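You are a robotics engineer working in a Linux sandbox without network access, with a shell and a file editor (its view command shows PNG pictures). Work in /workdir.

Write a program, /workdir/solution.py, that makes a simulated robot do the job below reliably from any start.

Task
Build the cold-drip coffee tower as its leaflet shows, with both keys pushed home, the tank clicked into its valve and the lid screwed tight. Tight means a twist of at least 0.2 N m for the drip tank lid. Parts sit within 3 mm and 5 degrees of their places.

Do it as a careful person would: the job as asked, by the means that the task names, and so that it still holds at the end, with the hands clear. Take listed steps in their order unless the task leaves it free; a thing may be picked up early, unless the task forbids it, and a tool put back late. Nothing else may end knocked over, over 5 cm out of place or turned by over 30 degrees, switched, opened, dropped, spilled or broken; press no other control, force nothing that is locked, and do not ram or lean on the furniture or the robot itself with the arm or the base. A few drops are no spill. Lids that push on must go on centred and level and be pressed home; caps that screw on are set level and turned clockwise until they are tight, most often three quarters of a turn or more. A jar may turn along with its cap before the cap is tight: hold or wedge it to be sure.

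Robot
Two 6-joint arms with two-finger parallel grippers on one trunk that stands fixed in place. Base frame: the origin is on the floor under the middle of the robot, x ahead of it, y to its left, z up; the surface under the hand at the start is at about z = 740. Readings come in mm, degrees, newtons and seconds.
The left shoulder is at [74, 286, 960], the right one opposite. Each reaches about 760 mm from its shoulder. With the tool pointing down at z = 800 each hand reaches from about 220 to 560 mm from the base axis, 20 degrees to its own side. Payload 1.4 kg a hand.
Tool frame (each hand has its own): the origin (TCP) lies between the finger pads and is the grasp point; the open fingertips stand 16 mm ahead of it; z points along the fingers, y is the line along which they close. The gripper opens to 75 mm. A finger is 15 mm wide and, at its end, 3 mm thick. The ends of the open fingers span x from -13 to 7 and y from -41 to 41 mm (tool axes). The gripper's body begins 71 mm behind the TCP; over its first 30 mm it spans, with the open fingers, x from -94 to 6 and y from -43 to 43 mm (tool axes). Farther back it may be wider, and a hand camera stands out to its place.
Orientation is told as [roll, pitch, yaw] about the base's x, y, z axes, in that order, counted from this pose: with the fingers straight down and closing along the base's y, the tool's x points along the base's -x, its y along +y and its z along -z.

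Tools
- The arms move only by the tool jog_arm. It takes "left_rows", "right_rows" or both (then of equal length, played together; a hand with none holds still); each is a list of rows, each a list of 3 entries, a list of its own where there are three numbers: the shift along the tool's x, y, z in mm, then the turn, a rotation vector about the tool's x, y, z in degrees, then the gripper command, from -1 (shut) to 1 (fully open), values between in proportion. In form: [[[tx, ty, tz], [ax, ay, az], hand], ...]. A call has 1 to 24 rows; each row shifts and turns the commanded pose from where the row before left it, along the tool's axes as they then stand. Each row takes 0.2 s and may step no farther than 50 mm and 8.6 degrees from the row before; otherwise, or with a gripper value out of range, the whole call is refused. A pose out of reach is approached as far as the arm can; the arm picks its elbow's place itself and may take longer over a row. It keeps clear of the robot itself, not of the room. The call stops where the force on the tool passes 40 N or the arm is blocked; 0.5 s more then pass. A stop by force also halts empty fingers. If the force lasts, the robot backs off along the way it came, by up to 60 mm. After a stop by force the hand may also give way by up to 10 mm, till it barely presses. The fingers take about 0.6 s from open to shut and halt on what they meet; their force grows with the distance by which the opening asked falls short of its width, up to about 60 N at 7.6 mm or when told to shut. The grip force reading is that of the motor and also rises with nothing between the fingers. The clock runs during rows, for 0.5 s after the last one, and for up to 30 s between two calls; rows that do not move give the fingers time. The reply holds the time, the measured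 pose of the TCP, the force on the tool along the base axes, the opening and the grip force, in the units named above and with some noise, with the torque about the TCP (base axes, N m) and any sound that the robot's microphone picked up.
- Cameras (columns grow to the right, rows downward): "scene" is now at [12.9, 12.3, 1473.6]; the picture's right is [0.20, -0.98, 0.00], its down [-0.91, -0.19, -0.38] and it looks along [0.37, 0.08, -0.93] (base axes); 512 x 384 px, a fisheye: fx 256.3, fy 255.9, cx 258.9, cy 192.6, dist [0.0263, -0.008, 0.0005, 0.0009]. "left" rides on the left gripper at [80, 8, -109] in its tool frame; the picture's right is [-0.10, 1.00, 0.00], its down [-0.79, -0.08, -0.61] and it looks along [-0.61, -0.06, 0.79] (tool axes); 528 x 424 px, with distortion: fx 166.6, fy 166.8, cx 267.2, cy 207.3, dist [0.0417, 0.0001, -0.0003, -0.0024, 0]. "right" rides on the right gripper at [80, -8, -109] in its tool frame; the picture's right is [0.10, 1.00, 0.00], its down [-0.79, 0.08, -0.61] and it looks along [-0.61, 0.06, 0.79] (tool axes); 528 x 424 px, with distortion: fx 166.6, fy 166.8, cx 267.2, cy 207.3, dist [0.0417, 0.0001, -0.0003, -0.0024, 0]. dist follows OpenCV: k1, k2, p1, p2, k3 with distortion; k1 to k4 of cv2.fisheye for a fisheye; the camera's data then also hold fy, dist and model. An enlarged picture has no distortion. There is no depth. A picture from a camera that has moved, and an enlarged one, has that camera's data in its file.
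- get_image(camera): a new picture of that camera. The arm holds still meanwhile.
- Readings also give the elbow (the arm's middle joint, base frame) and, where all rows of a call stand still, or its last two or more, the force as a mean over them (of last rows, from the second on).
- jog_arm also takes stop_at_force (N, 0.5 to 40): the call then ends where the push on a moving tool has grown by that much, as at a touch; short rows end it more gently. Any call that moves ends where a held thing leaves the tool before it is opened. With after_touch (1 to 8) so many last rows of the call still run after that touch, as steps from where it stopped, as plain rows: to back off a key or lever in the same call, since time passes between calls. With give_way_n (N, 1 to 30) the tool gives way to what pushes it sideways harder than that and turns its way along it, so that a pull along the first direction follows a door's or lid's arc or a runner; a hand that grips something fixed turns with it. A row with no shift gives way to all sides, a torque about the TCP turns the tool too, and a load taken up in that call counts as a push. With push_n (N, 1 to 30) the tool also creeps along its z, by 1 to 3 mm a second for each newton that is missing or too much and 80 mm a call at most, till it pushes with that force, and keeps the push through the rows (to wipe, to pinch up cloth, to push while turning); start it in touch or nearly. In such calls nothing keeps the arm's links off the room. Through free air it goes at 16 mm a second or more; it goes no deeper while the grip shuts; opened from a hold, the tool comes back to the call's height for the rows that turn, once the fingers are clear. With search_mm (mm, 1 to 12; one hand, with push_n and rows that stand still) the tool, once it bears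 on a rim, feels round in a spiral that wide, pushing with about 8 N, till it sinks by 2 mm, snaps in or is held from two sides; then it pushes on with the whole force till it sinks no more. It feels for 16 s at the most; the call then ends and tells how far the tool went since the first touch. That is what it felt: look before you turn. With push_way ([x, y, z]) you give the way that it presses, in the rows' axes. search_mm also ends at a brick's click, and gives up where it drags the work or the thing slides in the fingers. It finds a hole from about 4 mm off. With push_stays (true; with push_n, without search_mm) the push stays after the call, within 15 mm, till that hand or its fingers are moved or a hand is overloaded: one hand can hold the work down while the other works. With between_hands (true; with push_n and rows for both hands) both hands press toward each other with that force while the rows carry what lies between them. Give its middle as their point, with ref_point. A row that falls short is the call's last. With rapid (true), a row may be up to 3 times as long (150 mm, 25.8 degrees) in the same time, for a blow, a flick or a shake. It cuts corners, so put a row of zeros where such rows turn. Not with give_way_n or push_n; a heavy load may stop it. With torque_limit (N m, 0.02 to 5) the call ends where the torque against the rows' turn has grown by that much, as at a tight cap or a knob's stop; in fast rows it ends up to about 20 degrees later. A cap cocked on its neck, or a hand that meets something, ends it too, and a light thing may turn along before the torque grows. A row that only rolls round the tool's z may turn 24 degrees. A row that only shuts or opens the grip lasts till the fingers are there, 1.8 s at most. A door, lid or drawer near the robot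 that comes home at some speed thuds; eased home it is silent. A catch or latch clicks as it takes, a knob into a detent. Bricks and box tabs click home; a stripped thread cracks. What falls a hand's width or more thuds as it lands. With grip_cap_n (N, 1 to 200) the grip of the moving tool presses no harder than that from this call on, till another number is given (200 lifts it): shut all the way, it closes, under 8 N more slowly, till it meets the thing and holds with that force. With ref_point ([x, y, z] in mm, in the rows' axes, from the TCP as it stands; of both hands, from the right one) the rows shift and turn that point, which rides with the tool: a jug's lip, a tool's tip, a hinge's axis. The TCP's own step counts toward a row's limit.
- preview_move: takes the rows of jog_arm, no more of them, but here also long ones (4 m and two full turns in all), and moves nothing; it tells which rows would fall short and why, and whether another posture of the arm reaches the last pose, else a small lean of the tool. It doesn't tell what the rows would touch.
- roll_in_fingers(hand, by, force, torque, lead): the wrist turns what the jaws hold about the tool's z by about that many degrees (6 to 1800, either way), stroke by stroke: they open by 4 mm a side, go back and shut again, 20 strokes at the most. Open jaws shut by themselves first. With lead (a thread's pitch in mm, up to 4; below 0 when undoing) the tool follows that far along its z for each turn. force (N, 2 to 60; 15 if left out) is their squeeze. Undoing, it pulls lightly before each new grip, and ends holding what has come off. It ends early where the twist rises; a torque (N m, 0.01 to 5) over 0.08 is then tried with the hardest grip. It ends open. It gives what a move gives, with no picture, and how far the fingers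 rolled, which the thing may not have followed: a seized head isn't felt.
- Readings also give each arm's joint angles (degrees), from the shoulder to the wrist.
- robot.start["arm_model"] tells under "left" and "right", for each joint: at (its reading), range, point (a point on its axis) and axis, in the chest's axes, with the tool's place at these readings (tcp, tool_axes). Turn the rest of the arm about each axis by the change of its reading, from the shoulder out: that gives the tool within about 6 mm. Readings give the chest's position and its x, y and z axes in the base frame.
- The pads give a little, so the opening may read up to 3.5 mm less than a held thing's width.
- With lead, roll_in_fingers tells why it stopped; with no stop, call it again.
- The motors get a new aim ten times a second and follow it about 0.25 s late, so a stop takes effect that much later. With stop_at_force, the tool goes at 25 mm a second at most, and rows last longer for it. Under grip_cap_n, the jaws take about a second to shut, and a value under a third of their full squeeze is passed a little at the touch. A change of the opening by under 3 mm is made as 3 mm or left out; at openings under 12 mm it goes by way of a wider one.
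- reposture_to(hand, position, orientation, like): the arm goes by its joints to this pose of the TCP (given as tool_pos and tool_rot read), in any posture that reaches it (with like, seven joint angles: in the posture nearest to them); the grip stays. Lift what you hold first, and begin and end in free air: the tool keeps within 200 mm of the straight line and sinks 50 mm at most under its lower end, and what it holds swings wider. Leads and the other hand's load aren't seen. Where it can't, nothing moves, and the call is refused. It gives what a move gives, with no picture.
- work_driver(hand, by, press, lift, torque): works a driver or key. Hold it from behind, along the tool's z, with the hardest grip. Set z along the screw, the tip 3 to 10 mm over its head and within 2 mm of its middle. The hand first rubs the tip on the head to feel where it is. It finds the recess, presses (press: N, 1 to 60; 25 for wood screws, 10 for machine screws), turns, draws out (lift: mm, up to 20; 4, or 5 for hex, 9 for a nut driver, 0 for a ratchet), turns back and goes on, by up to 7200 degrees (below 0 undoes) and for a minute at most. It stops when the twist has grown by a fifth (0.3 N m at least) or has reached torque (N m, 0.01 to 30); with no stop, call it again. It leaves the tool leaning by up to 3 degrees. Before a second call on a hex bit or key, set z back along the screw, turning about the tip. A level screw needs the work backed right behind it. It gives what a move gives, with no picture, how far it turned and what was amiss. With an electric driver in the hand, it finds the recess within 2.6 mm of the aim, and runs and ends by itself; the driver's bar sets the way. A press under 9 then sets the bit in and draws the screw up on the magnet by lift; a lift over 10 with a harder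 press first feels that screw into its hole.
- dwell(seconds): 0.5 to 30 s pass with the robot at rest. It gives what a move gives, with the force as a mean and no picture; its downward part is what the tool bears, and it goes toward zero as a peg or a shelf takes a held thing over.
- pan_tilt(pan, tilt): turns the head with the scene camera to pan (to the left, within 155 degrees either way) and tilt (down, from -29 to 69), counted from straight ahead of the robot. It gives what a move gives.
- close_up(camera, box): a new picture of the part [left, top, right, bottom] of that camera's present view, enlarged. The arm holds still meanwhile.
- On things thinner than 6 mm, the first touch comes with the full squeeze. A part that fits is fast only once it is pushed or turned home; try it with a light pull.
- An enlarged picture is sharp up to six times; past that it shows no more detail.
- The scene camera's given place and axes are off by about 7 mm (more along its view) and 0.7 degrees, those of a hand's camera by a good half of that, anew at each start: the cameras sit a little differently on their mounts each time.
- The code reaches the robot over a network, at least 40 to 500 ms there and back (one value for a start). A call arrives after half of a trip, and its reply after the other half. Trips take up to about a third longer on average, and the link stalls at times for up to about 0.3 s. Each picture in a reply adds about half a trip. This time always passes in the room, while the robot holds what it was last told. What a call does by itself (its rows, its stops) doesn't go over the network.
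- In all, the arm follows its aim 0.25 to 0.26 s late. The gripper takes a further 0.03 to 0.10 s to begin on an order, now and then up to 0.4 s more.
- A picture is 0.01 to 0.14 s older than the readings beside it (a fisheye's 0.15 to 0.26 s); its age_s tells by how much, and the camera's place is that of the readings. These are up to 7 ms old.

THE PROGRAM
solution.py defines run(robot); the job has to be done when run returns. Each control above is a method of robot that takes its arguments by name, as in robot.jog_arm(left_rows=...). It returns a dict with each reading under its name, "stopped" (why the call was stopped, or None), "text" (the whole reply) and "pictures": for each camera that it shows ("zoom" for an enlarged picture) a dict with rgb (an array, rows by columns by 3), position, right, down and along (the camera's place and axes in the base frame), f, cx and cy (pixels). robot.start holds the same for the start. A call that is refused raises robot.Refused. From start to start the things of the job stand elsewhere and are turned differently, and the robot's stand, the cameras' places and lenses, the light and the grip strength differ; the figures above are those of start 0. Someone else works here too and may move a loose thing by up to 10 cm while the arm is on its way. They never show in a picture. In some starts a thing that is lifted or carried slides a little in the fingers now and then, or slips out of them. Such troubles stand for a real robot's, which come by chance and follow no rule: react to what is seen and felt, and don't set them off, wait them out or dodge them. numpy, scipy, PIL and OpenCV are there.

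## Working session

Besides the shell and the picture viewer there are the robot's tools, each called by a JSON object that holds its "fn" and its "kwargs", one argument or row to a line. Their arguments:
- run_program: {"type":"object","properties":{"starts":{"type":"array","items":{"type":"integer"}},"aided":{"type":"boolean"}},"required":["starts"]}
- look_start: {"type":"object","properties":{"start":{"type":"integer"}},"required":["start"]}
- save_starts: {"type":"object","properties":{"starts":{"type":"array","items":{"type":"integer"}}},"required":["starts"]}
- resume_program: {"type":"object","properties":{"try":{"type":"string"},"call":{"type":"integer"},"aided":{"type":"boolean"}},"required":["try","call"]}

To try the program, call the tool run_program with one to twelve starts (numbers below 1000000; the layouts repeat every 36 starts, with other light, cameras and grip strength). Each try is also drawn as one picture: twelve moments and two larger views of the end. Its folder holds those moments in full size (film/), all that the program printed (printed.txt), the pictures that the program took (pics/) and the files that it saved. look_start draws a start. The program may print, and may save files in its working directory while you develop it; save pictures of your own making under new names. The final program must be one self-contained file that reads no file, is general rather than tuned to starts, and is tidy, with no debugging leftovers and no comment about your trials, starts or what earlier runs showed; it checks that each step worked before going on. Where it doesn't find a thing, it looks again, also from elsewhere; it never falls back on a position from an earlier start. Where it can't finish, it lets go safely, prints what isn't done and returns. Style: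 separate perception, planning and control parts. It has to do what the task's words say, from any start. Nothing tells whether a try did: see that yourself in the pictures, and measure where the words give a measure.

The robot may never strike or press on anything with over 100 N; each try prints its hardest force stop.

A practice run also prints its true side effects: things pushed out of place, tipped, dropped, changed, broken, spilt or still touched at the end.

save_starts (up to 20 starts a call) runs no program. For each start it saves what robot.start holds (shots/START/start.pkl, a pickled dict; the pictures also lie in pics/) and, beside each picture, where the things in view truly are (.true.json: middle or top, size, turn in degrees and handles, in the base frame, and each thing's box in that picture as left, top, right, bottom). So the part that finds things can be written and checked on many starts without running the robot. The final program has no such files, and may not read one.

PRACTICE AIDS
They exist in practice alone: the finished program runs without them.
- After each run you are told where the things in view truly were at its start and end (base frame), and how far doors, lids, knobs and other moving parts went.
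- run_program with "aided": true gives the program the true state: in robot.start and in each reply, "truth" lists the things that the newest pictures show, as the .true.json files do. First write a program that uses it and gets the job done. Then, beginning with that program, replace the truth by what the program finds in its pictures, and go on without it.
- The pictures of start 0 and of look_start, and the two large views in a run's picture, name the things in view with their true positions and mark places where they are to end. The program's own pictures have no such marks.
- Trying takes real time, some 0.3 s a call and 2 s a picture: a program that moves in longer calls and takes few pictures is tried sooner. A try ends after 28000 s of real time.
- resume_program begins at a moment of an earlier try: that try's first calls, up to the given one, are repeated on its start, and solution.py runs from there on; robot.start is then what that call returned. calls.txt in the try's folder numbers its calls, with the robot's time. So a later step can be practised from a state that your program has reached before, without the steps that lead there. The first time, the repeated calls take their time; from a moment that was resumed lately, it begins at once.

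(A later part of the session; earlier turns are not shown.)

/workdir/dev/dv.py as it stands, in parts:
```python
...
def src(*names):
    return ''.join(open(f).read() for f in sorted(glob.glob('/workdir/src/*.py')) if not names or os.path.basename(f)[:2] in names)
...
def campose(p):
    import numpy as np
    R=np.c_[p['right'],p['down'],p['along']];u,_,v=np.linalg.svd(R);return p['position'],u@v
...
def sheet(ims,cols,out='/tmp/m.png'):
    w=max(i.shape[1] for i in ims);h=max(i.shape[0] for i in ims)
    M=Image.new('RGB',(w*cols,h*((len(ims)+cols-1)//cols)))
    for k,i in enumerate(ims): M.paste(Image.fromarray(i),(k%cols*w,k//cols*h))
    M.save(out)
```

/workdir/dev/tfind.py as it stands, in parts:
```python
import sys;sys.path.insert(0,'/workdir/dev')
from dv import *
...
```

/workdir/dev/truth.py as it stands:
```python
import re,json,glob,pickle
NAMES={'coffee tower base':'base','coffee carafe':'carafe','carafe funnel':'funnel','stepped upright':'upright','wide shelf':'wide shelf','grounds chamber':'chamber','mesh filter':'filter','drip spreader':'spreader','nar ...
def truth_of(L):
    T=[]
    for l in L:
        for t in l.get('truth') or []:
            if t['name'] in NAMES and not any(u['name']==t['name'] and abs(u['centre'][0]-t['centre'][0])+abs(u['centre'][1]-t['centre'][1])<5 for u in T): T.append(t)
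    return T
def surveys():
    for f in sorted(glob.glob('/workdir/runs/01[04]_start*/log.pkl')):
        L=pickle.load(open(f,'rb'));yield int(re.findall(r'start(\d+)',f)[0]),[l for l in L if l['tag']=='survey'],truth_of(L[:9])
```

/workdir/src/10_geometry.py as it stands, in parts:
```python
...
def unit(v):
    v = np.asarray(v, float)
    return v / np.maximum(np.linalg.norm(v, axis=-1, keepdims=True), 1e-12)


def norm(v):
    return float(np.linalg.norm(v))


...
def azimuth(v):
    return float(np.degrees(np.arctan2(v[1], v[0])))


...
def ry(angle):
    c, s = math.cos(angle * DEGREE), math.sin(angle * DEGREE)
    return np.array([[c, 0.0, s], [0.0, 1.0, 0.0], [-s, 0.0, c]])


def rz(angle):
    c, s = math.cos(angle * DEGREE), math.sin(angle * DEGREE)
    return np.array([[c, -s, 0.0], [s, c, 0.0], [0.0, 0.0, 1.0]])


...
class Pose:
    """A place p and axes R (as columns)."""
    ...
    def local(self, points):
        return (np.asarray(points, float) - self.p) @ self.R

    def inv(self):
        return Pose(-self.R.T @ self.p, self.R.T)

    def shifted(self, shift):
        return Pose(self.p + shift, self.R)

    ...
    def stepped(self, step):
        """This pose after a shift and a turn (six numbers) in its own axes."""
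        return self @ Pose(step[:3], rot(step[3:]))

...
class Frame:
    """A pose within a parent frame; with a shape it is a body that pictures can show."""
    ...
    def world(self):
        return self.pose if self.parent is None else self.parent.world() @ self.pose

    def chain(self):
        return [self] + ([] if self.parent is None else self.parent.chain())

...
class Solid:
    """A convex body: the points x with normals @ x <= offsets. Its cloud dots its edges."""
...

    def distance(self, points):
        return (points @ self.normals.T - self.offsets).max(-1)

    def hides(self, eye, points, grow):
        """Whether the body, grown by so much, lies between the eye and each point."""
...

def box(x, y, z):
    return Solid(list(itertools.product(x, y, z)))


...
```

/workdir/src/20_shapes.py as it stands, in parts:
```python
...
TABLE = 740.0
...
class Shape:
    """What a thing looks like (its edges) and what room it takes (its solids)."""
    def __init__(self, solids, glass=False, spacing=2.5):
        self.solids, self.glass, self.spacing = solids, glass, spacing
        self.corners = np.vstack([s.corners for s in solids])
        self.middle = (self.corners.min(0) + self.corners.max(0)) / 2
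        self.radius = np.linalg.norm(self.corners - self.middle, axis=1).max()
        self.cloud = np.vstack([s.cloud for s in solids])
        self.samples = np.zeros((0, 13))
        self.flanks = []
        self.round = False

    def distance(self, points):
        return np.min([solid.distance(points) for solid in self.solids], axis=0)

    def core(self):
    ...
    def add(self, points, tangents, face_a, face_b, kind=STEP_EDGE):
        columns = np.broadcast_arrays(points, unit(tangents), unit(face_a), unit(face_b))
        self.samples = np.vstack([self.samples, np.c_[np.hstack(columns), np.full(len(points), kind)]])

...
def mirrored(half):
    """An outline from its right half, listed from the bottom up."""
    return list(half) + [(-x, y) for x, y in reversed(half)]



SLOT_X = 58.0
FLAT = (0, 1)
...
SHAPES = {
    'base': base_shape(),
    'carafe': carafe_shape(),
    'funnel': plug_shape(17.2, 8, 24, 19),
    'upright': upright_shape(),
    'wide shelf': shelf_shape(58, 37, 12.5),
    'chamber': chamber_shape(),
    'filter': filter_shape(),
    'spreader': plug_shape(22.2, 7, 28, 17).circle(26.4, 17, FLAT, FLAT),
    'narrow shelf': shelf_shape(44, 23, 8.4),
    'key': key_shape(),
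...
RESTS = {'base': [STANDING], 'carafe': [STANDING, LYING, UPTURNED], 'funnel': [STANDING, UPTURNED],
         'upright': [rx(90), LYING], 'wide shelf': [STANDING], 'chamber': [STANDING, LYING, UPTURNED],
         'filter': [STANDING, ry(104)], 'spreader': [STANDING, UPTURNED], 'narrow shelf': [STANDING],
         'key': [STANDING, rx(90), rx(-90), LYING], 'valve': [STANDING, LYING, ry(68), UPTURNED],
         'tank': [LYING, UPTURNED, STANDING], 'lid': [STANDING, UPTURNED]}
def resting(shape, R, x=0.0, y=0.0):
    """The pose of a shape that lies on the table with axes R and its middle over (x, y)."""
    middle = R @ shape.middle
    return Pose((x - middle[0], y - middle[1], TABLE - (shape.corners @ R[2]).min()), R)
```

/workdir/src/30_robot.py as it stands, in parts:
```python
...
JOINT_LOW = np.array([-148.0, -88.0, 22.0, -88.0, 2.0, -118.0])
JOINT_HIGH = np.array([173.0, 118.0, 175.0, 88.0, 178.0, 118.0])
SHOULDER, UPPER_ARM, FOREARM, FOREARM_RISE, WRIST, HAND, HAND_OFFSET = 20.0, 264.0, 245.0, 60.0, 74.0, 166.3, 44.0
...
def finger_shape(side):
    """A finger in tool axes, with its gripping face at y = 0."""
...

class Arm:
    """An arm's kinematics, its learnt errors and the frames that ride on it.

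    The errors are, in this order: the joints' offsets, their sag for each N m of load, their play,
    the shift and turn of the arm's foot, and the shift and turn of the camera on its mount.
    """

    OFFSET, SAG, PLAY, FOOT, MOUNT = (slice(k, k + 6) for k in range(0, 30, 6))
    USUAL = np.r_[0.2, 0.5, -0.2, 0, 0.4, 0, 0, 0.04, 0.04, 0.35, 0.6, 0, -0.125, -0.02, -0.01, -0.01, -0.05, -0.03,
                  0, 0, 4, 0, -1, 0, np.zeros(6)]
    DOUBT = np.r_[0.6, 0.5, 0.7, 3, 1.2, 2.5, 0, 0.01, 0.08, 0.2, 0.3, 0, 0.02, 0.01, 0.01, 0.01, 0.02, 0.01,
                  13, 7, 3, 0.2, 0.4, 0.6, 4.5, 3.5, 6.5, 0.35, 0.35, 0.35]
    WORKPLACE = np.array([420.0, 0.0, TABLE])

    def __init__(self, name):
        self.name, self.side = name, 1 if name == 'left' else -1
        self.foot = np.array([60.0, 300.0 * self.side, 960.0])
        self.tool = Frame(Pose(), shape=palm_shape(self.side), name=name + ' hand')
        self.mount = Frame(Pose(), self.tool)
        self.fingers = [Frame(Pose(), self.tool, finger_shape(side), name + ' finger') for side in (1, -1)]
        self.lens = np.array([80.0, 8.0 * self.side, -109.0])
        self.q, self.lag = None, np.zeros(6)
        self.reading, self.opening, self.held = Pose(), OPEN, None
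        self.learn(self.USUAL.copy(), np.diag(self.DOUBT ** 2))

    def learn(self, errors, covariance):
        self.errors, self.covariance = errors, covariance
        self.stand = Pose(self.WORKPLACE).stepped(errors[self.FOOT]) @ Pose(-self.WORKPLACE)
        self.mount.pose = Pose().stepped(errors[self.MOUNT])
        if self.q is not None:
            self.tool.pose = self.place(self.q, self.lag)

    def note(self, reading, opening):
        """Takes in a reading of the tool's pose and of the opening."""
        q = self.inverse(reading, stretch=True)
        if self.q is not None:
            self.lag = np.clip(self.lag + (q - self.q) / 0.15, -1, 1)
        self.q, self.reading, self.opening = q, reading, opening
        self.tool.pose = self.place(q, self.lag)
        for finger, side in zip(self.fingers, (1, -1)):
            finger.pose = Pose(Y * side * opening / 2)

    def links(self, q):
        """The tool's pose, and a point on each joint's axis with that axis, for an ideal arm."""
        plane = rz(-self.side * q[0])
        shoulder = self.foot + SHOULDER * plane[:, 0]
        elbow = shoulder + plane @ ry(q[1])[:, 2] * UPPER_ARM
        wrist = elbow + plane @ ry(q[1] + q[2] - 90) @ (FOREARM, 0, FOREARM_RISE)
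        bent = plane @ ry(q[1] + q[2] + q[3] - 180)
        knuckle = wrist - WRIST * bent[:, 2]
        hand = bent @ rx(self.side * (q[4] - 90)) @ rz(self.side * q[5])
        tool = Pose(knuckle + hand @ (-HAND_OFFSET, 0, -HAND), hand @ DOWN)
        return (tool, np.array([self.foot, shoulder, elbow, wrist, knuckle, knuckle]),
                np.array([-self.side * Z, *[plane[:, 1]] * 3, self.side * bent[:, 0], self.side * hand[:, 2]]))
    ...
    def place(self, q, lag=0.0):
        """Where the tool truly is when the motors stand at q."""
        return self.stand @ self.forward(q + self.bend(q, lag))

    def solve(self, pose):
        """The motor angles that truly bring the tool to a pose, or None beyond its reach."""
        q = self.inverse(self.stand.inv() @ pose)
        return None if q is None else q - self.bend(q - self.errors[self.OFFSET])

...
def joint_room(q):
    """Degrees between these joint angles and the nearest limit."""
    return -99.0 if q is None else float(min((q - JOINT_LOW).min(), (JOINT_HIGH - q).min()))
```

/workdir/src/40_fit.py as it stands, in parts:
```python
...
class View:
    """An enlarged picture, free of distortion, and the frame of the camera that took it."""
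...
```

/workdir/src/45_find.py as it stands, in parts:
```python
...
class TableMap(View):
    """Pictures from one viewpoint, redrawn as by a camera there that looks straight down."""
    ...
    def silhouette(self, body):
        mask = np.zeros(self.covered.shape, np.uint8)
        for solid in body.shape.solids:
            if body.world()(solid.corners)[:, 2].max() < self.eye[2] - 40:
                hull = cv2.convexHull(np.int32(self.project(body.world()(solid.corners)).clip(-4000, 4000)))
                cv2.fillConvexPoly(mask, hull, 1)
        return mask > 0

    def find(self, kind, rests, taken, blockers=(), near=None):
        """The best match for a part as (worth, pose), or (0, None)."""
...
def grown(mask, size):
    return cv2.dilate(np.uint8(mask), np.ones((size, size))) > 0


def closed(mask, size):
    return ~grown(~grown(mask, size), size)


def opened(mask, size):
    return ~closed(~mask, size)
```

```bash
cd /workdir; grep -vE "^(right_|left_|chest|head)" runs/015_start0/printed.txt | cut -c1-190 | head -110
```

```text
arrive [-1.3  -1.8  -0.1   0.27  0.31  0.26] [ 0.49  0.23 -0.42  0.6   0.54  0.53]
 dwell [-1.4  -1.8  -0.3   0.33  0.27  0.33] [ 0.55  0.22 -0.37  0.55  0.67  0.58] [-0.3, -1.2, 0.0]
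 dwell [-1.4  -1.7  -0.3   0.33  0.27  0.33] [ 0.53  0.21 -0.36  0.55  0.66  0.57] [0.1, -0.9, 0.4]
 dwell [-1.4  -1.7  -0.3   0.33  0.27  0.33] [ 0.53  0.21 -0.36  0.55  0.66  0.57] [0.8, -0.4, 0.6]
 dwell [-1.4  -1.6  -0.3   0.33  0.27  0.33] [ 0.52  0.2  -0.34  0.55  0.65  0.56] [1.1, -1.4, -0.2]
step [-0.4  -1.36  3.17 -0.02 -0.34 -0.07] [ 0.3  -0.35 -0.24  0.29  0.27  0.08]
   corr [-0.6  -0.06  0.97 -0.17 -0.13 -0.06] [ 0.01 -0.3   0.19 -0.09 -0.09  0.01] cmd [-0.24  0.28  0.19 -0.23 -0.22 -0.06]
   corr [-1.2   0.84 -2.83  0.18  0.47 -0.06] [-0.07  0.22  0.19  0.09 -0.15 -0.05] cmd [-0.25  0.52  0.04 -0.16 -0.14 -0.07]
   corr [ 1.   -0.16 -1.53 -0.07  0.04 -0.06] [-0.12  0.32  0.03 -0.35 -0.18 -0.09] cmd [-0.19  0.34 -0.12 -0.23 -0.02 -0.02]
   corr [ 0.7   0.04 -0.73 -0.12 -0.05 -0.06] [-0.12  0.12  0.1  -0.32 -0.18 -0.09] cmd [-0.1   0.09 -0.14  0.05  0.12  0.05]
step [ 1.47 -1.81 -0.   -0.32 -0.4   0.04] [ 0.12  0.15  0.1  -0.75  0.05  0.16]
   corr [-1.43  0.19 -2.2   0.13  0.38 -0.06] [ 0.05  0.13  0.19  0.08 -0.07  0.04] cmd [-0.1  -0.12 -0.08  0.6  -0.04 -0.13]
   corr [-1.43  1.49 -2.    0.32  0.39  0.06] [-0.05  0.04  0.19  0.27  0.06 -0.04] cmd [-0.13 -0.22 -0.24  0.54  0.02 -0.16]
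   corr [-0.13  0.69 -0.2   0.22  0.22 -0.04] [-0.07  0.11 -0.22  0.41 -0.01 -0.13] cmd [-0.09 -0.25 -0.39  0.32 -0.03 -0.13]
   corr [ 0.07 -0.01  0.2   0.12  0.05 -0.04] [ 0.02  0.06 -0.16  0.2   0.05 -0.06] cmd [-0.04 -0.34 -0.21 -0.01 -0.02 -0.03]
step [-1.65 -0.14 -0.95  0.12  0.05 -0.04] [ 0.2  -0.16  0.34 -0.09  0.16  0.08]
   corr [ 0.45 -0.84  0.25  0.02 -0.12  0.06] [ 0.14  0.09 -0.11 -0.08  0.19  0.11] cmd [-0.16  0.13 -0.27  0.07 -0.13 -0.06]
   corr [ 0.45 -0.74  0.35  0.02 -0.12  0.06] [ 0.13  0.07 -0.11 -0.06  0.18  0.1 ] cmd [-0.27  0.05 -0.19  0.14 -0.28 -0.15]
   corr [ 0.95  0.46  0.45  0.02 -0.12  0.06] [-0.1   0.03 -0.09 -0.04  0.03 -0.08] cmd [-0.37 -0.01 -0.1   0.18 -0.43 -0.22]
   corr [ 0.05 -0.24  0.15  0.07 -0.04 -0.04] [ 0.06  0.02 -0.06  0.04  0.08 -0.03] cmd [-0.29 -0.03 -0.03  0.22 -0.45 -0.16]
dither 0.4 [-0.38 -0.73  0.98 -0.05 -0.09 -0.1 ] [ 0.12 -0.13 -0.05  0.08  0.01  0.02]
dither 0.4 [-0.16 -0.17  0.26 -0.12 -0.05 -0.16] [-0.03 -0.09  0.09 -0.1  -0.18 -0.1 ]
dither 0.4 [-0.51  0.09 -1.03  0.17  0.13  0.06] [0.08 0.1  0.04 0.06 0.15 0.06]
dither 0.8 [-1.   -0.58  0.37 -0.02  0.12 -0.16] [ 0.11 -0.09 -0.05  0.23 -0.1   0.01]
dither 0.8 [-0.59 -0.16 -0.88  0.1   0.17 -0.1 ] [ 0.06  0.1   0.    0.09 -0.03 -0.03]
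dither 0.8 [-0.32 -0.27 -0.88  0.1   0.17 -0.  ] [ 0.07  0.16 -0.06  0.1   0.04  0.05]
down [ 0.7  -1.1   0.9   0.17  0.13  0.06] [ 0.16  0.34 -0.66  0.53  0.2   0.12] [1.1, -0.3, 0.6]
down [-0.3  -0.6   0.9   0.17  0.13  0.06] [ 0.17  0.09 -0.41  0.52  0.21  0.13] [0.8, -0.6, 0.2]
down [ 0.1  -0.8   2.5  -0.05 -0.09 -0.  ] [ 0.11 -0.12 -0.42  0.44  0.07  0.09] [0.2, -0.4, 0.0]
down [ 0.8  -0.9   2.3  -0.05 -0.09 -0.  ] [ 0.07  0.02 -0.52  0.4   0.04  0.05] [-0.7, 0.4, 1.0]
down [ 0.6  -0.5   1.5   0.05  0.09  0.  ] [ 0.02  0.12 -0.54  0.52  0.01  0.02] [-1.0, -0.6, 0.1]
down [ 1.4  -1.3   3.1  -0.03 -0.21  0.06] [ 0.12  0.04 -0.69  0.45  0.18  0.09] [-0.5, -0.1, 0.4]
arrive [ 0.2  -2.9   1.9  -0.08 -0.11  0.1 ] [ 0.46 -0.14 -0.19 -0.01  0.55  0.24]
 dwell [ 0.1  -3.1   1.4  -0.1  -0.02  0.1 ] [ 0.49 -0.05 -0.17 -0.13  0.58  0.32] [0.1, -0.8, 0.0]
 dwell [ 0.2  -3.    1.4  -0.1  -0.02  0.1 ] [ 0.47 -0.04 -0.19 -0.11  0.56  0.32] [-0.4, 0.0, 0.0]
 dwell [ 0.2  -3.    1.4  -0.1  -0.02  0.1 ] [ 0.47 -0.04 -0.19 -0.11  0.56  0.32] [0.2, -0.1, 0.6]
 dwell [ 0.2  -3.    1.4  -0.1  -0.02  0.1 ] [ 0.47 -0.04 -0.19 -0.11  0.56  0.32] [-0.5, -0.7, -0.2]
step [-0.95 -1.68  1.1  -0.09 -0.09 -0.  ] [ 0.29 -0.18  0.14 -0.26  0.28  0.21]
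   corr [-0.55 -0.68 -0.   -0.12  0.08  0.  ] [ 0.11  0.07  0.12 -0.46  0.1   0.35] cmd [-0.23  0.14 -0.11  0.21 -0.23 -0.17]
   corr [ 0.75 -0.28  0.5  -0.1   0.02  0.1 ] [ 0.02  0.1  -0.12 -0.25  0.11  0.28] cmd [-0.32  0.09 -0.21  0.58 -0.31 -0.45]
   corr [ 0.85 -0.18 -0.   -0.11  0.05  0.1 ] [-0.    0.21 -0.12 -0.35  0.09  0.32] cmd [-0.34  0.   -0.11  0.77 -0.4  -0.67]
   corr [ 0.85 -0.18 -0.   -0.11  0.05  0.  ] [-0.02  0.25 -0.19 -0.3  -0.03  0.29] cmd [-0.33 -0.17 -0.01  1.06 -0.47 -0.93]
step [ 2.19  0.19  2.02 -0.18 -0.15 -0.  ] [-0.14  0.12 -0.51 -0.08 -0.15  0.31]
   corr [-0.31 -0.51  0.22 -0.09 -0.09 -0.1 ] [ 0.06  0.07  0.02 -0.33 -0.04  0.14] cmd [ 0.11 -0.1   0.41  0.06  0.12 -0.24]
   corr [-0.31 -0.51  0.12 -0.09 -0.08 -0.1 ] [ 0.06  0.09  0.02 -0.35 -0.04  0.15] cmd [ 0.06 -0.15  0.39  0.32  0.15 -0.36]
   corr [-0.51 -0.21 -2.68  0.35  0.29  0.  ] [ 0.09  0.07  0.02  0.82  0.12 -0.61] cmd [ 0.01 -0.23  0.38  0.6   0.19 -0.48]
   corr [-0.21 -0.71  0.22 -0.14  0.17  0.2 ] [ 0.13  0.03  0.14 -0.49  0.32  0.49] cmd [-0.07 -0.28  0.36 -0.05  0.09  0.  ]
step [-0.27 -1.3  -1.18 -0.15  0.2   0.2 ] [ 0.23  0.32  0.18 -0.85  0.41  0.55]
   corr [-0.07 -0.1  -1.48  0.08  0.11 -0.2 ] [-0.01  0.26 -0.12  0.14 -0.2  -0.17] cmd [-0.18 -0.26 -0.14  0.68 -0.33 -0.44]
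   corr [-0.17 -0.3  -1.58  0.06  0.19 -0.2 ] [ 0.02  0.29 -0.12  0.09 -0.18 -0.07] cmd [-0.17 -0.46 -0.05  0.57 -0.17 -0.31]
   corr [1.23 0.2  0.92 0.19 0.06 0.2 ] [-0.02 -0.28 -0.29  1.01  0.2  -0.38] cmd [-0.19 -0.69  0.05  0.49 -0.03 -0.25]
   corr [ 0.73 -0.3   2.62 -0.18 -0.59  0.09] [ 0.03 -0.18 -0.02 -0.5   0.12  0.11] cmd [-0.17 -0.47  0.28 -0.32 -0.18  0.05]
dither 0.4 [-0.09 -0.82 -1.17  0.15  0.24 -0.2 ] [ 0.11  0.14 -0.23  0.57 -0.08 -0.24]
dither 0.4 [ 1.24 -0.97  0.43 -0.11  0.03  0.  ] [ 0.09  0.26 -0.35 -0.16  0.08  0.29]
dither 0.4 [ 1.15 -0.7  -0.73 -0.05  0.2   0.2 ] [ 0.09  0.31 -0.19 -0.19  0.28  0.29]
dither 0.8 [ 0.68 -0.92 -1.59  0.2  -0.01  0.1 ] [ 0.16  0.2  -0.16  0.39  0.28 -0.42]
dither 0.8 [ 1.13 -0.56 -1.5   0.12  0.33  0.01] [ 0.05  0.33 -0.38  0.47  0.06 -0.08]
dither 0.8 [ 1.79 -1.01 -0.57  0.01 -0.06 -0.  ] [ 0.09  0.41 -0.47  0.04  0.09 -0.04]
down [ 0.4   0.8  -0.3   0.05  0.21  0.  ] [-0.14  0.02 -0.12  0.35 -0.14 -0.03] [0.2, 0.0, 0.8]
down [ 1.1   0.3   1.4   0.02 -0.11 -0.  ] [-0.09 -0.11 -0.31  0.43 -0.08 -0.12] [1.5, 0.2, 0.1]
down [ 1.    0.1   1.6   0.01 -0.03 -0.1 ] [-0.07 -0.12 -0.39  0.54 -0.17 -0.07] [-0.8, 0.1, 1.1]
down [ 1.5   0.4   1.7   0.03 -0.2  -0.  ] [-0.11 -0.13 -0.39  0.51 -0.11 -0.2 ] [-0.5, 0.9, 0.3]
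down [ 1.3   0.4   2.4   0.01 -0.09 -0.  ] [-0.11 -0.3  -0.39  0.7  -0.11 -0.11] [-1.9, 0.4, -0.4]
down [ 1.6   0.2   2.    0.02 -0.17 -0.  ] [-0.09 -0.18 -0.43  0.61 -0.08 -0.17] [-0.3, -0.1, 0.5]
press 797.0 [424.1 135.5 799.6] [ 1.1   0.5   2.6  -0.08  0.05  0.07] [-0.2, 0.9, 0.3] [0.0, 0.0, -0.03]
press 794.0 [425.9 135.2 796.9] [ 2.9   0.2   2.9  -0.18 -0.13  0.17] [0.0, 0.1, 0.1] [-0.05, 0.02, -0.02]
press 791.0 [425.6 134.3 794.4] [ 2.6  -0.7   3.4  -0.23 -0.21  0.07] [0.4, 0.4, 2.1] [0.0, 0.05, -0.02]
press 788.0 [425.6 134.6 791.3] [ 2.6  -0.4   3.3  -0.23 -0.21  0.07] [4.4, -0.9, 0.3] [0.02, 0.04, 0.0]
press 785.0 [425.5 134.9 787.7] [ 2.5  -0.1   2.7  -0.18 -0.13  0.17] [0.3, 0.4, 0.1] [0.0, 0.02, -0.01]
press 782.0 [425.3 134.9 785.3] [ 2.3  -0.1   3.3  -0.23 -0.21  0.17] [-0.8, 1.1, 1.9] [0.04, 0.06, 0.02]
press 779.0 [425.1 134.6 784.6] [ 2.1  -0.4   5.6  -0.23 -0.21  0.07] [0.5, 1.2, 5.1] [0.0, 0.11, -0.04]
press 776.0 [425.3 135.  784.4] [ 2.3   0.    8.4  -0.23 -0.21  0.07] [-1.4, 0.4, 4.7] [0.01, 0.05, 0.0]
press 773.0 [425.3 134.8 784.2] [ 2.3  -0.2  11.2  -0.23 -0.21  0.17] [-0.7, 0.8, 6.7] [0.04, 0.06, -0.02]
press 770.0 [425.3 134.8 783.9] [ 2.3  -0.2  13.9  -0.23 -0.21  0.17] [-2.3, 2.0, 8.4] [-0.01, 0.07, 0.0]
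press 767.0 [425.5 134.8 783.6] [ 2.5  -0.2  16.6  -0.23 -0.21  0.17] [-3.0, 2.0, 11.2] [0.06, 0.06, -0.04]
press 764.0 [425.4 134.6 783.4] [ 2.4  -0.4  19.4  -0.23 -0.21  0.07] [-3.5, 1.5, 11.1] [0.07, 0.15, -0.01]
press 761.0 [425.4 134.5 783.2] [ 2.4  -0.5  22.2  -0.23 -0.21  0.07] [-3.7, 1.4, 13.1] [0.06, 0.15, -0.01]
press 758.0 [425.6 134.7 782.7] [ 2.6  -0.3  24.7  -0.23 -0.21  0.17] [-4.3, 1.7, 15.5] [0.09, 0.2, -0.03]
STOP stopped in row 12 (left hand): the force on the tool changed by as much as was asked; the commanded pose now lies on the row's line, as far along as the tool got []
touch [426.7 135.  785.3] t: 137.2
left joints allow a turn about the tool's z of: [110.0, -130.0]
stopped in row 12 (left hand): the force on the tool changed by as much as was asked; the commanded pose now lies on the row's line, as far along as the tool got
back [-2.7   1.5  -4.7   0.27  0.65 -0.13]
push [422.  134.1 783.6] t: 141.2
left joints allow a turn about the tool's z of: [110.0, -130.0]
back [ -5.5    1.3  -14.7    0.44   1.13   0.03]
search [419.3 136.1 783.5] t: 161.5
left joints allow a turn about the tool's z of: [110.0, -130.0]
the left tool went since the first touch: [0.7, -0.2, 0.0]
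back [ -1.5    0.2  -12.3    0.21  -0.01   0.07]
```

```bash
cd /workdir; python3 - <<'EOF'
import re
s=open('src/20_shapes.py').read()
s=s.replace("""        self.cloud = np.vstack([s.cloud for s in solids])
        self.samples""","""        self.cloud = np.vstack([s.cloud for s in solids])
        self.normals = np.vstack([s.normals for s in solids])
        self.offsets = np.concatenate([s.offsets for s in solids])
        self.firsts = np.cumsum([0] + [len(s.offsets) for s in solids[:-1]])
        self.samples""")
s=s.replace("""        return np.min([solid.distance(points) for solid in self.solids], axis=0)
""","""        return np.maximum.reduceat(points @ self.normals.T - self.offsets, self.firsts, axis=-1).min(-1)
""")
s=s.replace("""reversed(half)]



SLOT_X""","""reversed(half)]


SLOT_X""")
open('src/20_shapes.py','w').write(s)

s=open('src/10_geometry.py').read()
s=s.replace('''    def distance(self, points):
        return (points @ self.normals.T - self.offsets).max(-1)

''','')
s=s.replace('''def box(x, y, z):
    return Solid(list(itertools.product(x, y, z)))
''','''def box(x, y, z, spacing=7.0):
    return Solid(list(itertools.product(x, y, z)), spacing)
''')
open('src/10_geometry.py','w').write(s)

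s=open('src/30_robot.py').read()
s=s.replace('''class Arm:
''','''def limb_shape(*knots):
    """A link of the arm, round its (x, y, z, radius) knots."""
    ball = unit([d for d in itertools.product((-1, 0, 1), repeat=3) if 0 < np.abs(d).sum() < 3])
    return Shape([Solid(np.vstack([np.add(k[:3], 1.05 * k[3] * ball) for k in knots]), spacing=40.0)])


FINGERS = [finger_shape(1), finger_shape(-1)]
LIMBS = [limb_shape((0, 0, 0, 45), (0, 0, UPPER_ARM, 45)),
         limb_shape((0, 0, 0, 42), (60, 0, FOREARM_RISE, 38), (FOREARM, 0, FOREARM_RISE, 38)),
         limb_shape((0, 0, 0, 36), (60, 0, -WRIST, 36), (0, 0, -WRIST, 30))]
TRUNK = Shape([box((-100, 135), (-370, 370), (800, 960), 60.0), box((-50, 60), (-45, 55), (960, 1500), 60.0)])


class Arm:
''')
s=s.replace("13, 7, 3, 0.2, 0.4, 0.6, 4.5","18, 16, 3, 0.2, 0.4, 1.0, 4.5")
s=s.replace("""        self.fingers = [Frame(Pose(), self.tool, finger_shape(side), name + ' finger') for side in (1, -1)]
""","""        self.grip = Frame(Pose(), self.tool)
        self.fingers = [Frame(Pose(), self.tool, shape, name + ' finger') for shape in FINGERS]
        self.limbs = [Frame(Pose(), None, shape, name + ' limb') for shape in LIMBS]
""")
s=s.replace("""        self.stand = Pose(self.WORKPLACE).stepped(errors[self.FOOT]) @ Pose(-self.WORKPLACE)
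        self.mount.pose = Pose().stepped(errors[self.MOUNT])
        if self.q is not None:
            self.tool.pose = self.place(self.q, self.lag)
""","""        self.mount.pose = Pose().stepped(errors[self.MOUNT])
        self.untrim()

    def trim(self):
        \"\"\"Makes the kinematics agree, hereabouts, with the place that pictures gave the tool.\"\"\"
        self.stand = self.tool.pose @ self.place(self.q, self.lag).inv() @ self.stand

    def untrim(self):
        self.stand = Pose(self.WORKPLACE).stepped(self.errors[self.FOOT]) @ Pose(-self.WORKPLACE)
        if self.q is not None:
            self.tool.pose = self.place(self.q, self.lag)
""")
s=s.replace("""            finger.pose = Pose(Y * side * opening / 2)

""","""            finger.pose = Pose(Y * side * opening / 2)
        for limb, pose in zip(self.limbs, self.limb_poses(q)):
            limb.pose = pose

    def bodies(self):
        return [self.tool] + self.fingers + self.limbs

    def limb_poses(self, q):
        points, plane = self.links(q)[1], rz(-self.side * q[0])
        pitches = q[1], q[1] + q[2] - 90, q[1] + q[2] + q[3] - 180
        return [self.stand @ Pose(point, plane @ ry(pitch)) for point, pitch in zip(points[1:4], pitches)]

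""")
open('src/30_robot.py','w').write(s)
EOF
cat > src/35_scene.py <<'EOF'


# =============================================================================
# Models: the tower and the scene
# =============================================================================

class Seat:
    """A place in the tower, in the base's axes, for a kind of part.

    The part goes in along way; it meets its first rim at so much before its place.
    """

    def __init__(self, kind, place, depth, turn=0.0, way=-Z):
        self.kind, self.pose, self.depth, self.way = kind, Pose(place, rz(turn)), depth, way
        self.part = None


def tower_seats():
    """The seats, step by step as the leaflet shows them; those of one step may be filled in any order."""
    return [[Seat('carafe', 18 * Z, 6)],
            [Seat('funnel', 82 * Z, 8)],
            [Seat('upright', (side * SLOT_X, 0, 5.5), 18.5, 90) for side in (1, -1)],
            [Seat('wide shelf', 127.2 * Z, 154.3)],
            [Seat('chamber', 117.2 * Z, 20)],
            [Seat('filter', 140.2 * Z, 57)],
            [Seat('spreader', 190.2 * Z, 24)],
            [Seat('narrow shelf', 247.5 * Z, 34)],
            [Seat('key', (side * (SLOT_X - 1), 0, 258.3), 28, 90 - 90 * side, -side * X) for side in (1, -1)],
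            [Seat('valve', 231.5 * Z, 26)],
            [Seat('tank', 261.5 * Z, 14)]]


def symmetries(kind):
    """The turns that leave a part as it was."""
    step = 15 if SHAPES[kind].round else 360 if kind == 'key' else 180
    return [Pose(R=rz(a)) for a in range(0, 360, step)]


class Scene:
    """What is known of the robot and the things before it."""

    def __init__(self):
        self.left, self.right = self.arms = [Arm('left'), Arm('right')]
        self.trunk = Frame(Pose(), shape=TRUNK, name='trunk')
        self.parts, self.base, self.clutter = [], None, None

    def other(self, arm):
        return self.right if arm is self.left else self.left

    def bodies(self):
        return self.parts + self.left.bodies() + self.right.bodies() + [self.trunk]

    def loose(self, kind=None):
        """The parts that lie on the table, waiting to be used."""
        return [p for p in self.parts if p.parent is None and p is not self.base and kind in (None, p.name)]

    def carried(self, frame):
        """The parts that move with a frame."""
        return [p for p in self.parts if frame in p.chain()]


class Trouble(Exception):
    """A step didn't work out."""
EOF
cat > src/50_space.py <<'EOF'


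# =============================================================================
# Planning: free room and routes
# =============================================================================

ENOUGH = 40.0


def gap_between(pose_a, a, pose_b, b):
    """The room between two shapes, negative where they overlap; beyond ENOUGH it is only a bound."""
    link = pose_b.inv() @ pose_a
    rough = max(b.distance(link(a.middle)) - a.radius, a.distance(link.local(b.middle)) - b.radius)
    if rough > ENOUGH:
        return rough
    gap = ENOUGH
    for points, shape in ((link(a.cloud), b), (link.local(b.cloud), a)):
        points = points[((points - shape.middle) ** 2).sum(1) < (shape.radius + gap) ** 2]
        if len(points):
            gap = min(gap, shape.distance(points).min())
    return gap


def hand_pieces(arm, tool, opening):
    """The palm and the fingers at a pose of the tool, as (pose, shape)."""
    return [(tool, arm.tool.shape)] + [(tool @ Pose(Y * side * opening / 2), shape)
                                       for side, shape in zip((1, -1), FINGERS)]


class Space:
    """The room that an arm has while everything else stands still.

    Gaps are told less what each piece needs for itself: the palm needs more than a fingertip.
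    """

    PALM_NEEDS, LIMB_NEEDS, TIP_SPARES = 3.0, 4.0, 3.0

    def __init__(self, scene, arm, without=()):
        self.scene, self.arm = scene, arm
        left_out = arm.bodies() + scene.carried(arm.tool) + list(without)
        self.things = [(b.world(), b.shape) for b in scene.bodies() if b not in left_out]
        self.middles = np.array([pose(shape.middle) for pose, shape in self.things])
        self.radii = np.array([shape.radius for _, shape in self.things])

    def gap_of(self, pose, shape, table=0.0):
        """The gap round one shape; table is added to its height over the table."""
        points = pose(shape.cloud)
        gap = min(ENOUGH, points[:, 2].min() - TABLE + table)
        if self.scene.clutter is not None:
            gap = min(gap, self.scene.clutter.gap(points))
        bounds = np.linalg.norm(self.middles - pose(shape.middle), axis=1) - self.radii - shape.radius
        for k in np.argsort(bounds):
            if bounds[k] >= gap or gap < 0:
                break
            if self.things[k][1] is not TRUNK or shape not in LIMBS[:2]:
                gap = min(gap, gap_between(pose, shape, *self.things[k]))
        return gap

    def gap(self, q, opening, load=()):
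        """The least gap of the arm at these angles; load lists (pose in the tool, shape) of what it holds."""
        if joint_room(q) < 2 or q[1] < -22:
            return -99.0
        tool = self.arm.place(q)
        palm, *fingers = hand_pieces(self.arm, tool, opening)
        checks = [(*palm, 0.0, self.PALM_NEEDS)] + [(*finger, self.TIP_SPARES, 0.0) for finger in fingers]
        checks += [(tool @ pose, shape, 0.0, 0.0) for pose, shape in load]
        checks += [(pose, shape, 0.0, self.LIMB_NEEDS) for pose, shape in zip(self.arm.limb_poses(q), LIMBS)]
        gap = self.own_gap(q, palm)
        for pose, shape, table, needs in checks:
            if gap < 0:
                break
            gap = min(gap, self.gap_of(pose, shape, table) - needs)
        return gap

    def own_gap(self, q, palm):
        """The gap between the hand and its own upper arm."""
        return gap_between(*palm, self.arm.limb_poses(q)[0], LIMBS[0]) - 10

    def gap_along(self, poses, opening, load=()):
        gap = ENOUGH
        for pose in poses:
            if gap >= 0:
                gap = min(gap, self.gap(self.arm.solve(pose), opening, load))
        return gap


class Router:
    """Finds ways through joint space for an arm with what it now holds."""

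    LEVERS = np.array([9.0, 9.0, 8.0, 6.0, 4.5, 3.0])
    WANTED_GAP = 22.0

    def __init__(self, scene, arm, opening):
        self.arm, self.opening, self.space = arm, opening, Space(scene, arm)
        self.load = [(arm.tool.pose.inv() @ p.world(), p.shape) for p in scene.carried(arm.tool)]
        self.random = np.random.default_rng(0)
        self.ends, self.wanted = [], self.WANTED_GAP

    def length(self, a, b):
        return np.linalg.norm((a - b) * self.LEVERS, axis=-1)

    def gap(self, q):
        return self.space.gap(q, self.opening, self.load)

    def needed(self, q):
        """The gap to keep: close to the ends of a route, little more than they have themselves."""
        return min([self.wanted] + [gap - 1.5 + 0.06 * self.length(q, end) for end, gap in self.ends])

    def advance(self, a, b, limit=1e9):
        """How far the straight way from a to b is free, as the last angles on it."""
        total, done, last = max(self.length(a, b), 1e-6), 0.0, a
        step = 8.0
        while done < min(total, limit):
            done = min(done + step, total)
            q = a + (b - a) * (done / total)
            gap = self.gap(q)
            if gap < self.needed(q):
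                break
            last, step = q, max(7.0, 1.2 * gap)
        return b if last is not a and self.length(last, b) < 1e-6 else last

    def route(self, start, goal):
        """The corners of a free way from start to goal."""
        self.ends = [(q, self.gap(q)) for q in (start, goal)]
        if self.ends[1][1] < -50:
            raise Trouble('a pose is out of reach')
        for self.wanted, tries in ((self.WANTED_GAP, 120), (10.0, 400)):
            path = [start, goal] if self.advance(start, goal) is goal else self.connect(start, goal, tries)
            if path:
                return self.shorten(path)
        raise Trouble('there is no free way for the %s arm' % self.arm.name)

    def sample(self, start, goal):
        """Angles near those on the straight way, more often with the hand raised than lowered."""
        q = start + (goal - start) * self.random.choice([0, 1, self.random.random()])
        scale = self.random.choice([0.3, 1.0, 2.0])
        raised = self.arm.solve(self.arm.place(q).shifted(self.random.normal((-20, 0, 70), 50) * scale))
        q = q if joint_room(raised) < 2 else raised
        return np.clip(q + self.random.normal(0, (8, 5, 6, 12, 12, 15)) * scale, JOINT_LOW + 3, JOINT_HIGH - 3)

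    def connect(self, start, goal, tries):
        """Grows a tree from each end till they meet."""
        trees = [[[start]], [[goal]]]
        for turn in range(tries):
            target, branches = self.sample(start, goal), []
            for tree, limit in ((trees[turn % 2], 260.0), (trees[1 - turn % 2], 1e9)):
                branch = min(tree, key=lambda b: self.length(b[-1], target))
                reached = self.advance(branch[-1], target, limit)
                if reached is branch[-1]:
                    break
                tree.append(branch + [reached])
                branches.append(tree[-1])
                if len(branches) == 2 and reached is target:
                    path = branches[0] + branches[1][-2::-1]
                    return path if turn % 2 == 0 else path[::-1]
                target = reached
        return None

    def shorten(self, path):
        for _ in range(2 if len(path) > 2 else 0):
            path = [a + (b - a) * share for a, b in zip(path, path[1:]) for share in (0, 0.5)] + path[-1:]
            k = 0
            while k < len(path) - 2:
                for far in range(len(path) - 1, k + 1, -1):
                    if self.advance(path[k], path[far]) is path[far]:
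                        del path[k + 1:far]
                        break
                k += 1
            path = path[::-1]
        return path

    def steps(self, path):
        """The way in steps of one row each: short ones where there is little room, and at the corners."""
        steps = []
        for a, b in zip(path, path[1:]):
            total, done = self.length(a, b), 0.0
            while done < total:
                gap = self.gap(a + (b - a) * (done / total))
                done = min(total, done + float(np.clip(min(1.5 * gap, 12 + 0.5 * min(done, total - done)), 9, 42)))
                steps.append(a + (b - a) * (done / total))
        return steps
EOF
cat >> src/45_find.py <<'EOF'


class Clutter:
    """Whatever else is on the table, as areas that are taken up to some height."""

    LOW, MIDDLING, TALL = 20.0, 90.0, 300.0

    def __init__(self, table_map, explained):
        self.map = table_map
        masks, spots = table_map.masks, table_map.spots
        top = spots[..., 0] > spots[table_map.table][:, 0].min() + 25
        unknown = opened(top & table_map.covered & ~masks['blue'] & ~masks['black'] & ~grown(explained, 11), 7)
        coloured = opened(closed(unknown & (masks['wood'] | masks['red'] | masks['brass']), 9), 21)
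        self.layers = [(height, cv2.distanceTransform(np.uint8(~mask), cv2.DIST_L2, 3) * table_map.SCALE)
                       for height, mask in ((self.LOW, unknown), (self.MIDDLING, coloured),
                                            (self.TALL, table_map.foreign & grown(table_map.table, 3)))]

    def gap(self, points):
        m = self.map
        rows = np.clip((m.FAR - points[:, 0]) / m.SCALE, 0, m.size[1] - 1).astype(int)
        columns = np.clip((m.LEFT - points[:, 1]) / m.SCALE, 0, m.size[0] - 1).astype(int)
        return min(np.maximum(away[rows, columns] - 1, points[:, 2] - TABLE - height).min()
                   for height, away in self.layers)
EOF
cat > dev/layouts.py <<'EOF'
# caches the found layouts of the surveyed starts for offline planner tests
import sys;sys.path.insert(0,'/workdir/dev')
from dv import *
from truth import *
exec(src('00','10','20','30','35','40','45'))
ORDER=['base','upright','upright','wide shelf','narrow shelf','spreader','valve','lid','funnel','filter','tank','carafe','chamber','key','key']
out={};ims=[]
for st,L,T in surveys():
    m=TableMap([View(l['pic'],Frame(Pose(*campose(l['pic'])))) for l in L]);taken=np.zeros_like(m.covered);bl=[];parts=[]
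    for k in ORDER:
        w,p=m.find(k,RESTS[k][:1],taken,bl)
        b=Frame(p,shape=SHAPES[k]);taken|=m.silhouette(b);bl.append(b)
        c=p(SHAPES[k].middle);yaw=azimuth((p.R@RESTS[k][0].T)[:,0]);r=resting(SHAPES[k],rz(yaw)@RESTS[k][0]).shifted(Z*(8 if k in('upright','wide shelf') else 0))
        h=r(SHAPES[k].middle)[2];c=m.eye+(c-m.eye)*(h-m.eye[2])/(c[2]-m.eye[2]);r=r.shifted([c[0],c[1],0])
        parts.append((k,r.p,r.R))
    c=Clutter(m,taken);im=m.rgb.copy()
    for (h,d),col in zip(c.layers,((255,255,0),(255,128,0),(255,0,0))): im[d==0]=im[d==0]//2+np.array(col)//2
    ims.append(cv2.resize(im,None,fx=.3,fy=.3,interpolation=cv2.INTER_AREA))
    out[st]=(parts,[(h,d.astype(np.float16)) for h,d in c.layers],m.size)
pickle.dump(out,open('/tmp/layouts.pkl','wb'));sheet(ims,3)
EOF
timeout 500 python3 dev/layouts.py
```

```text
(no output)
```

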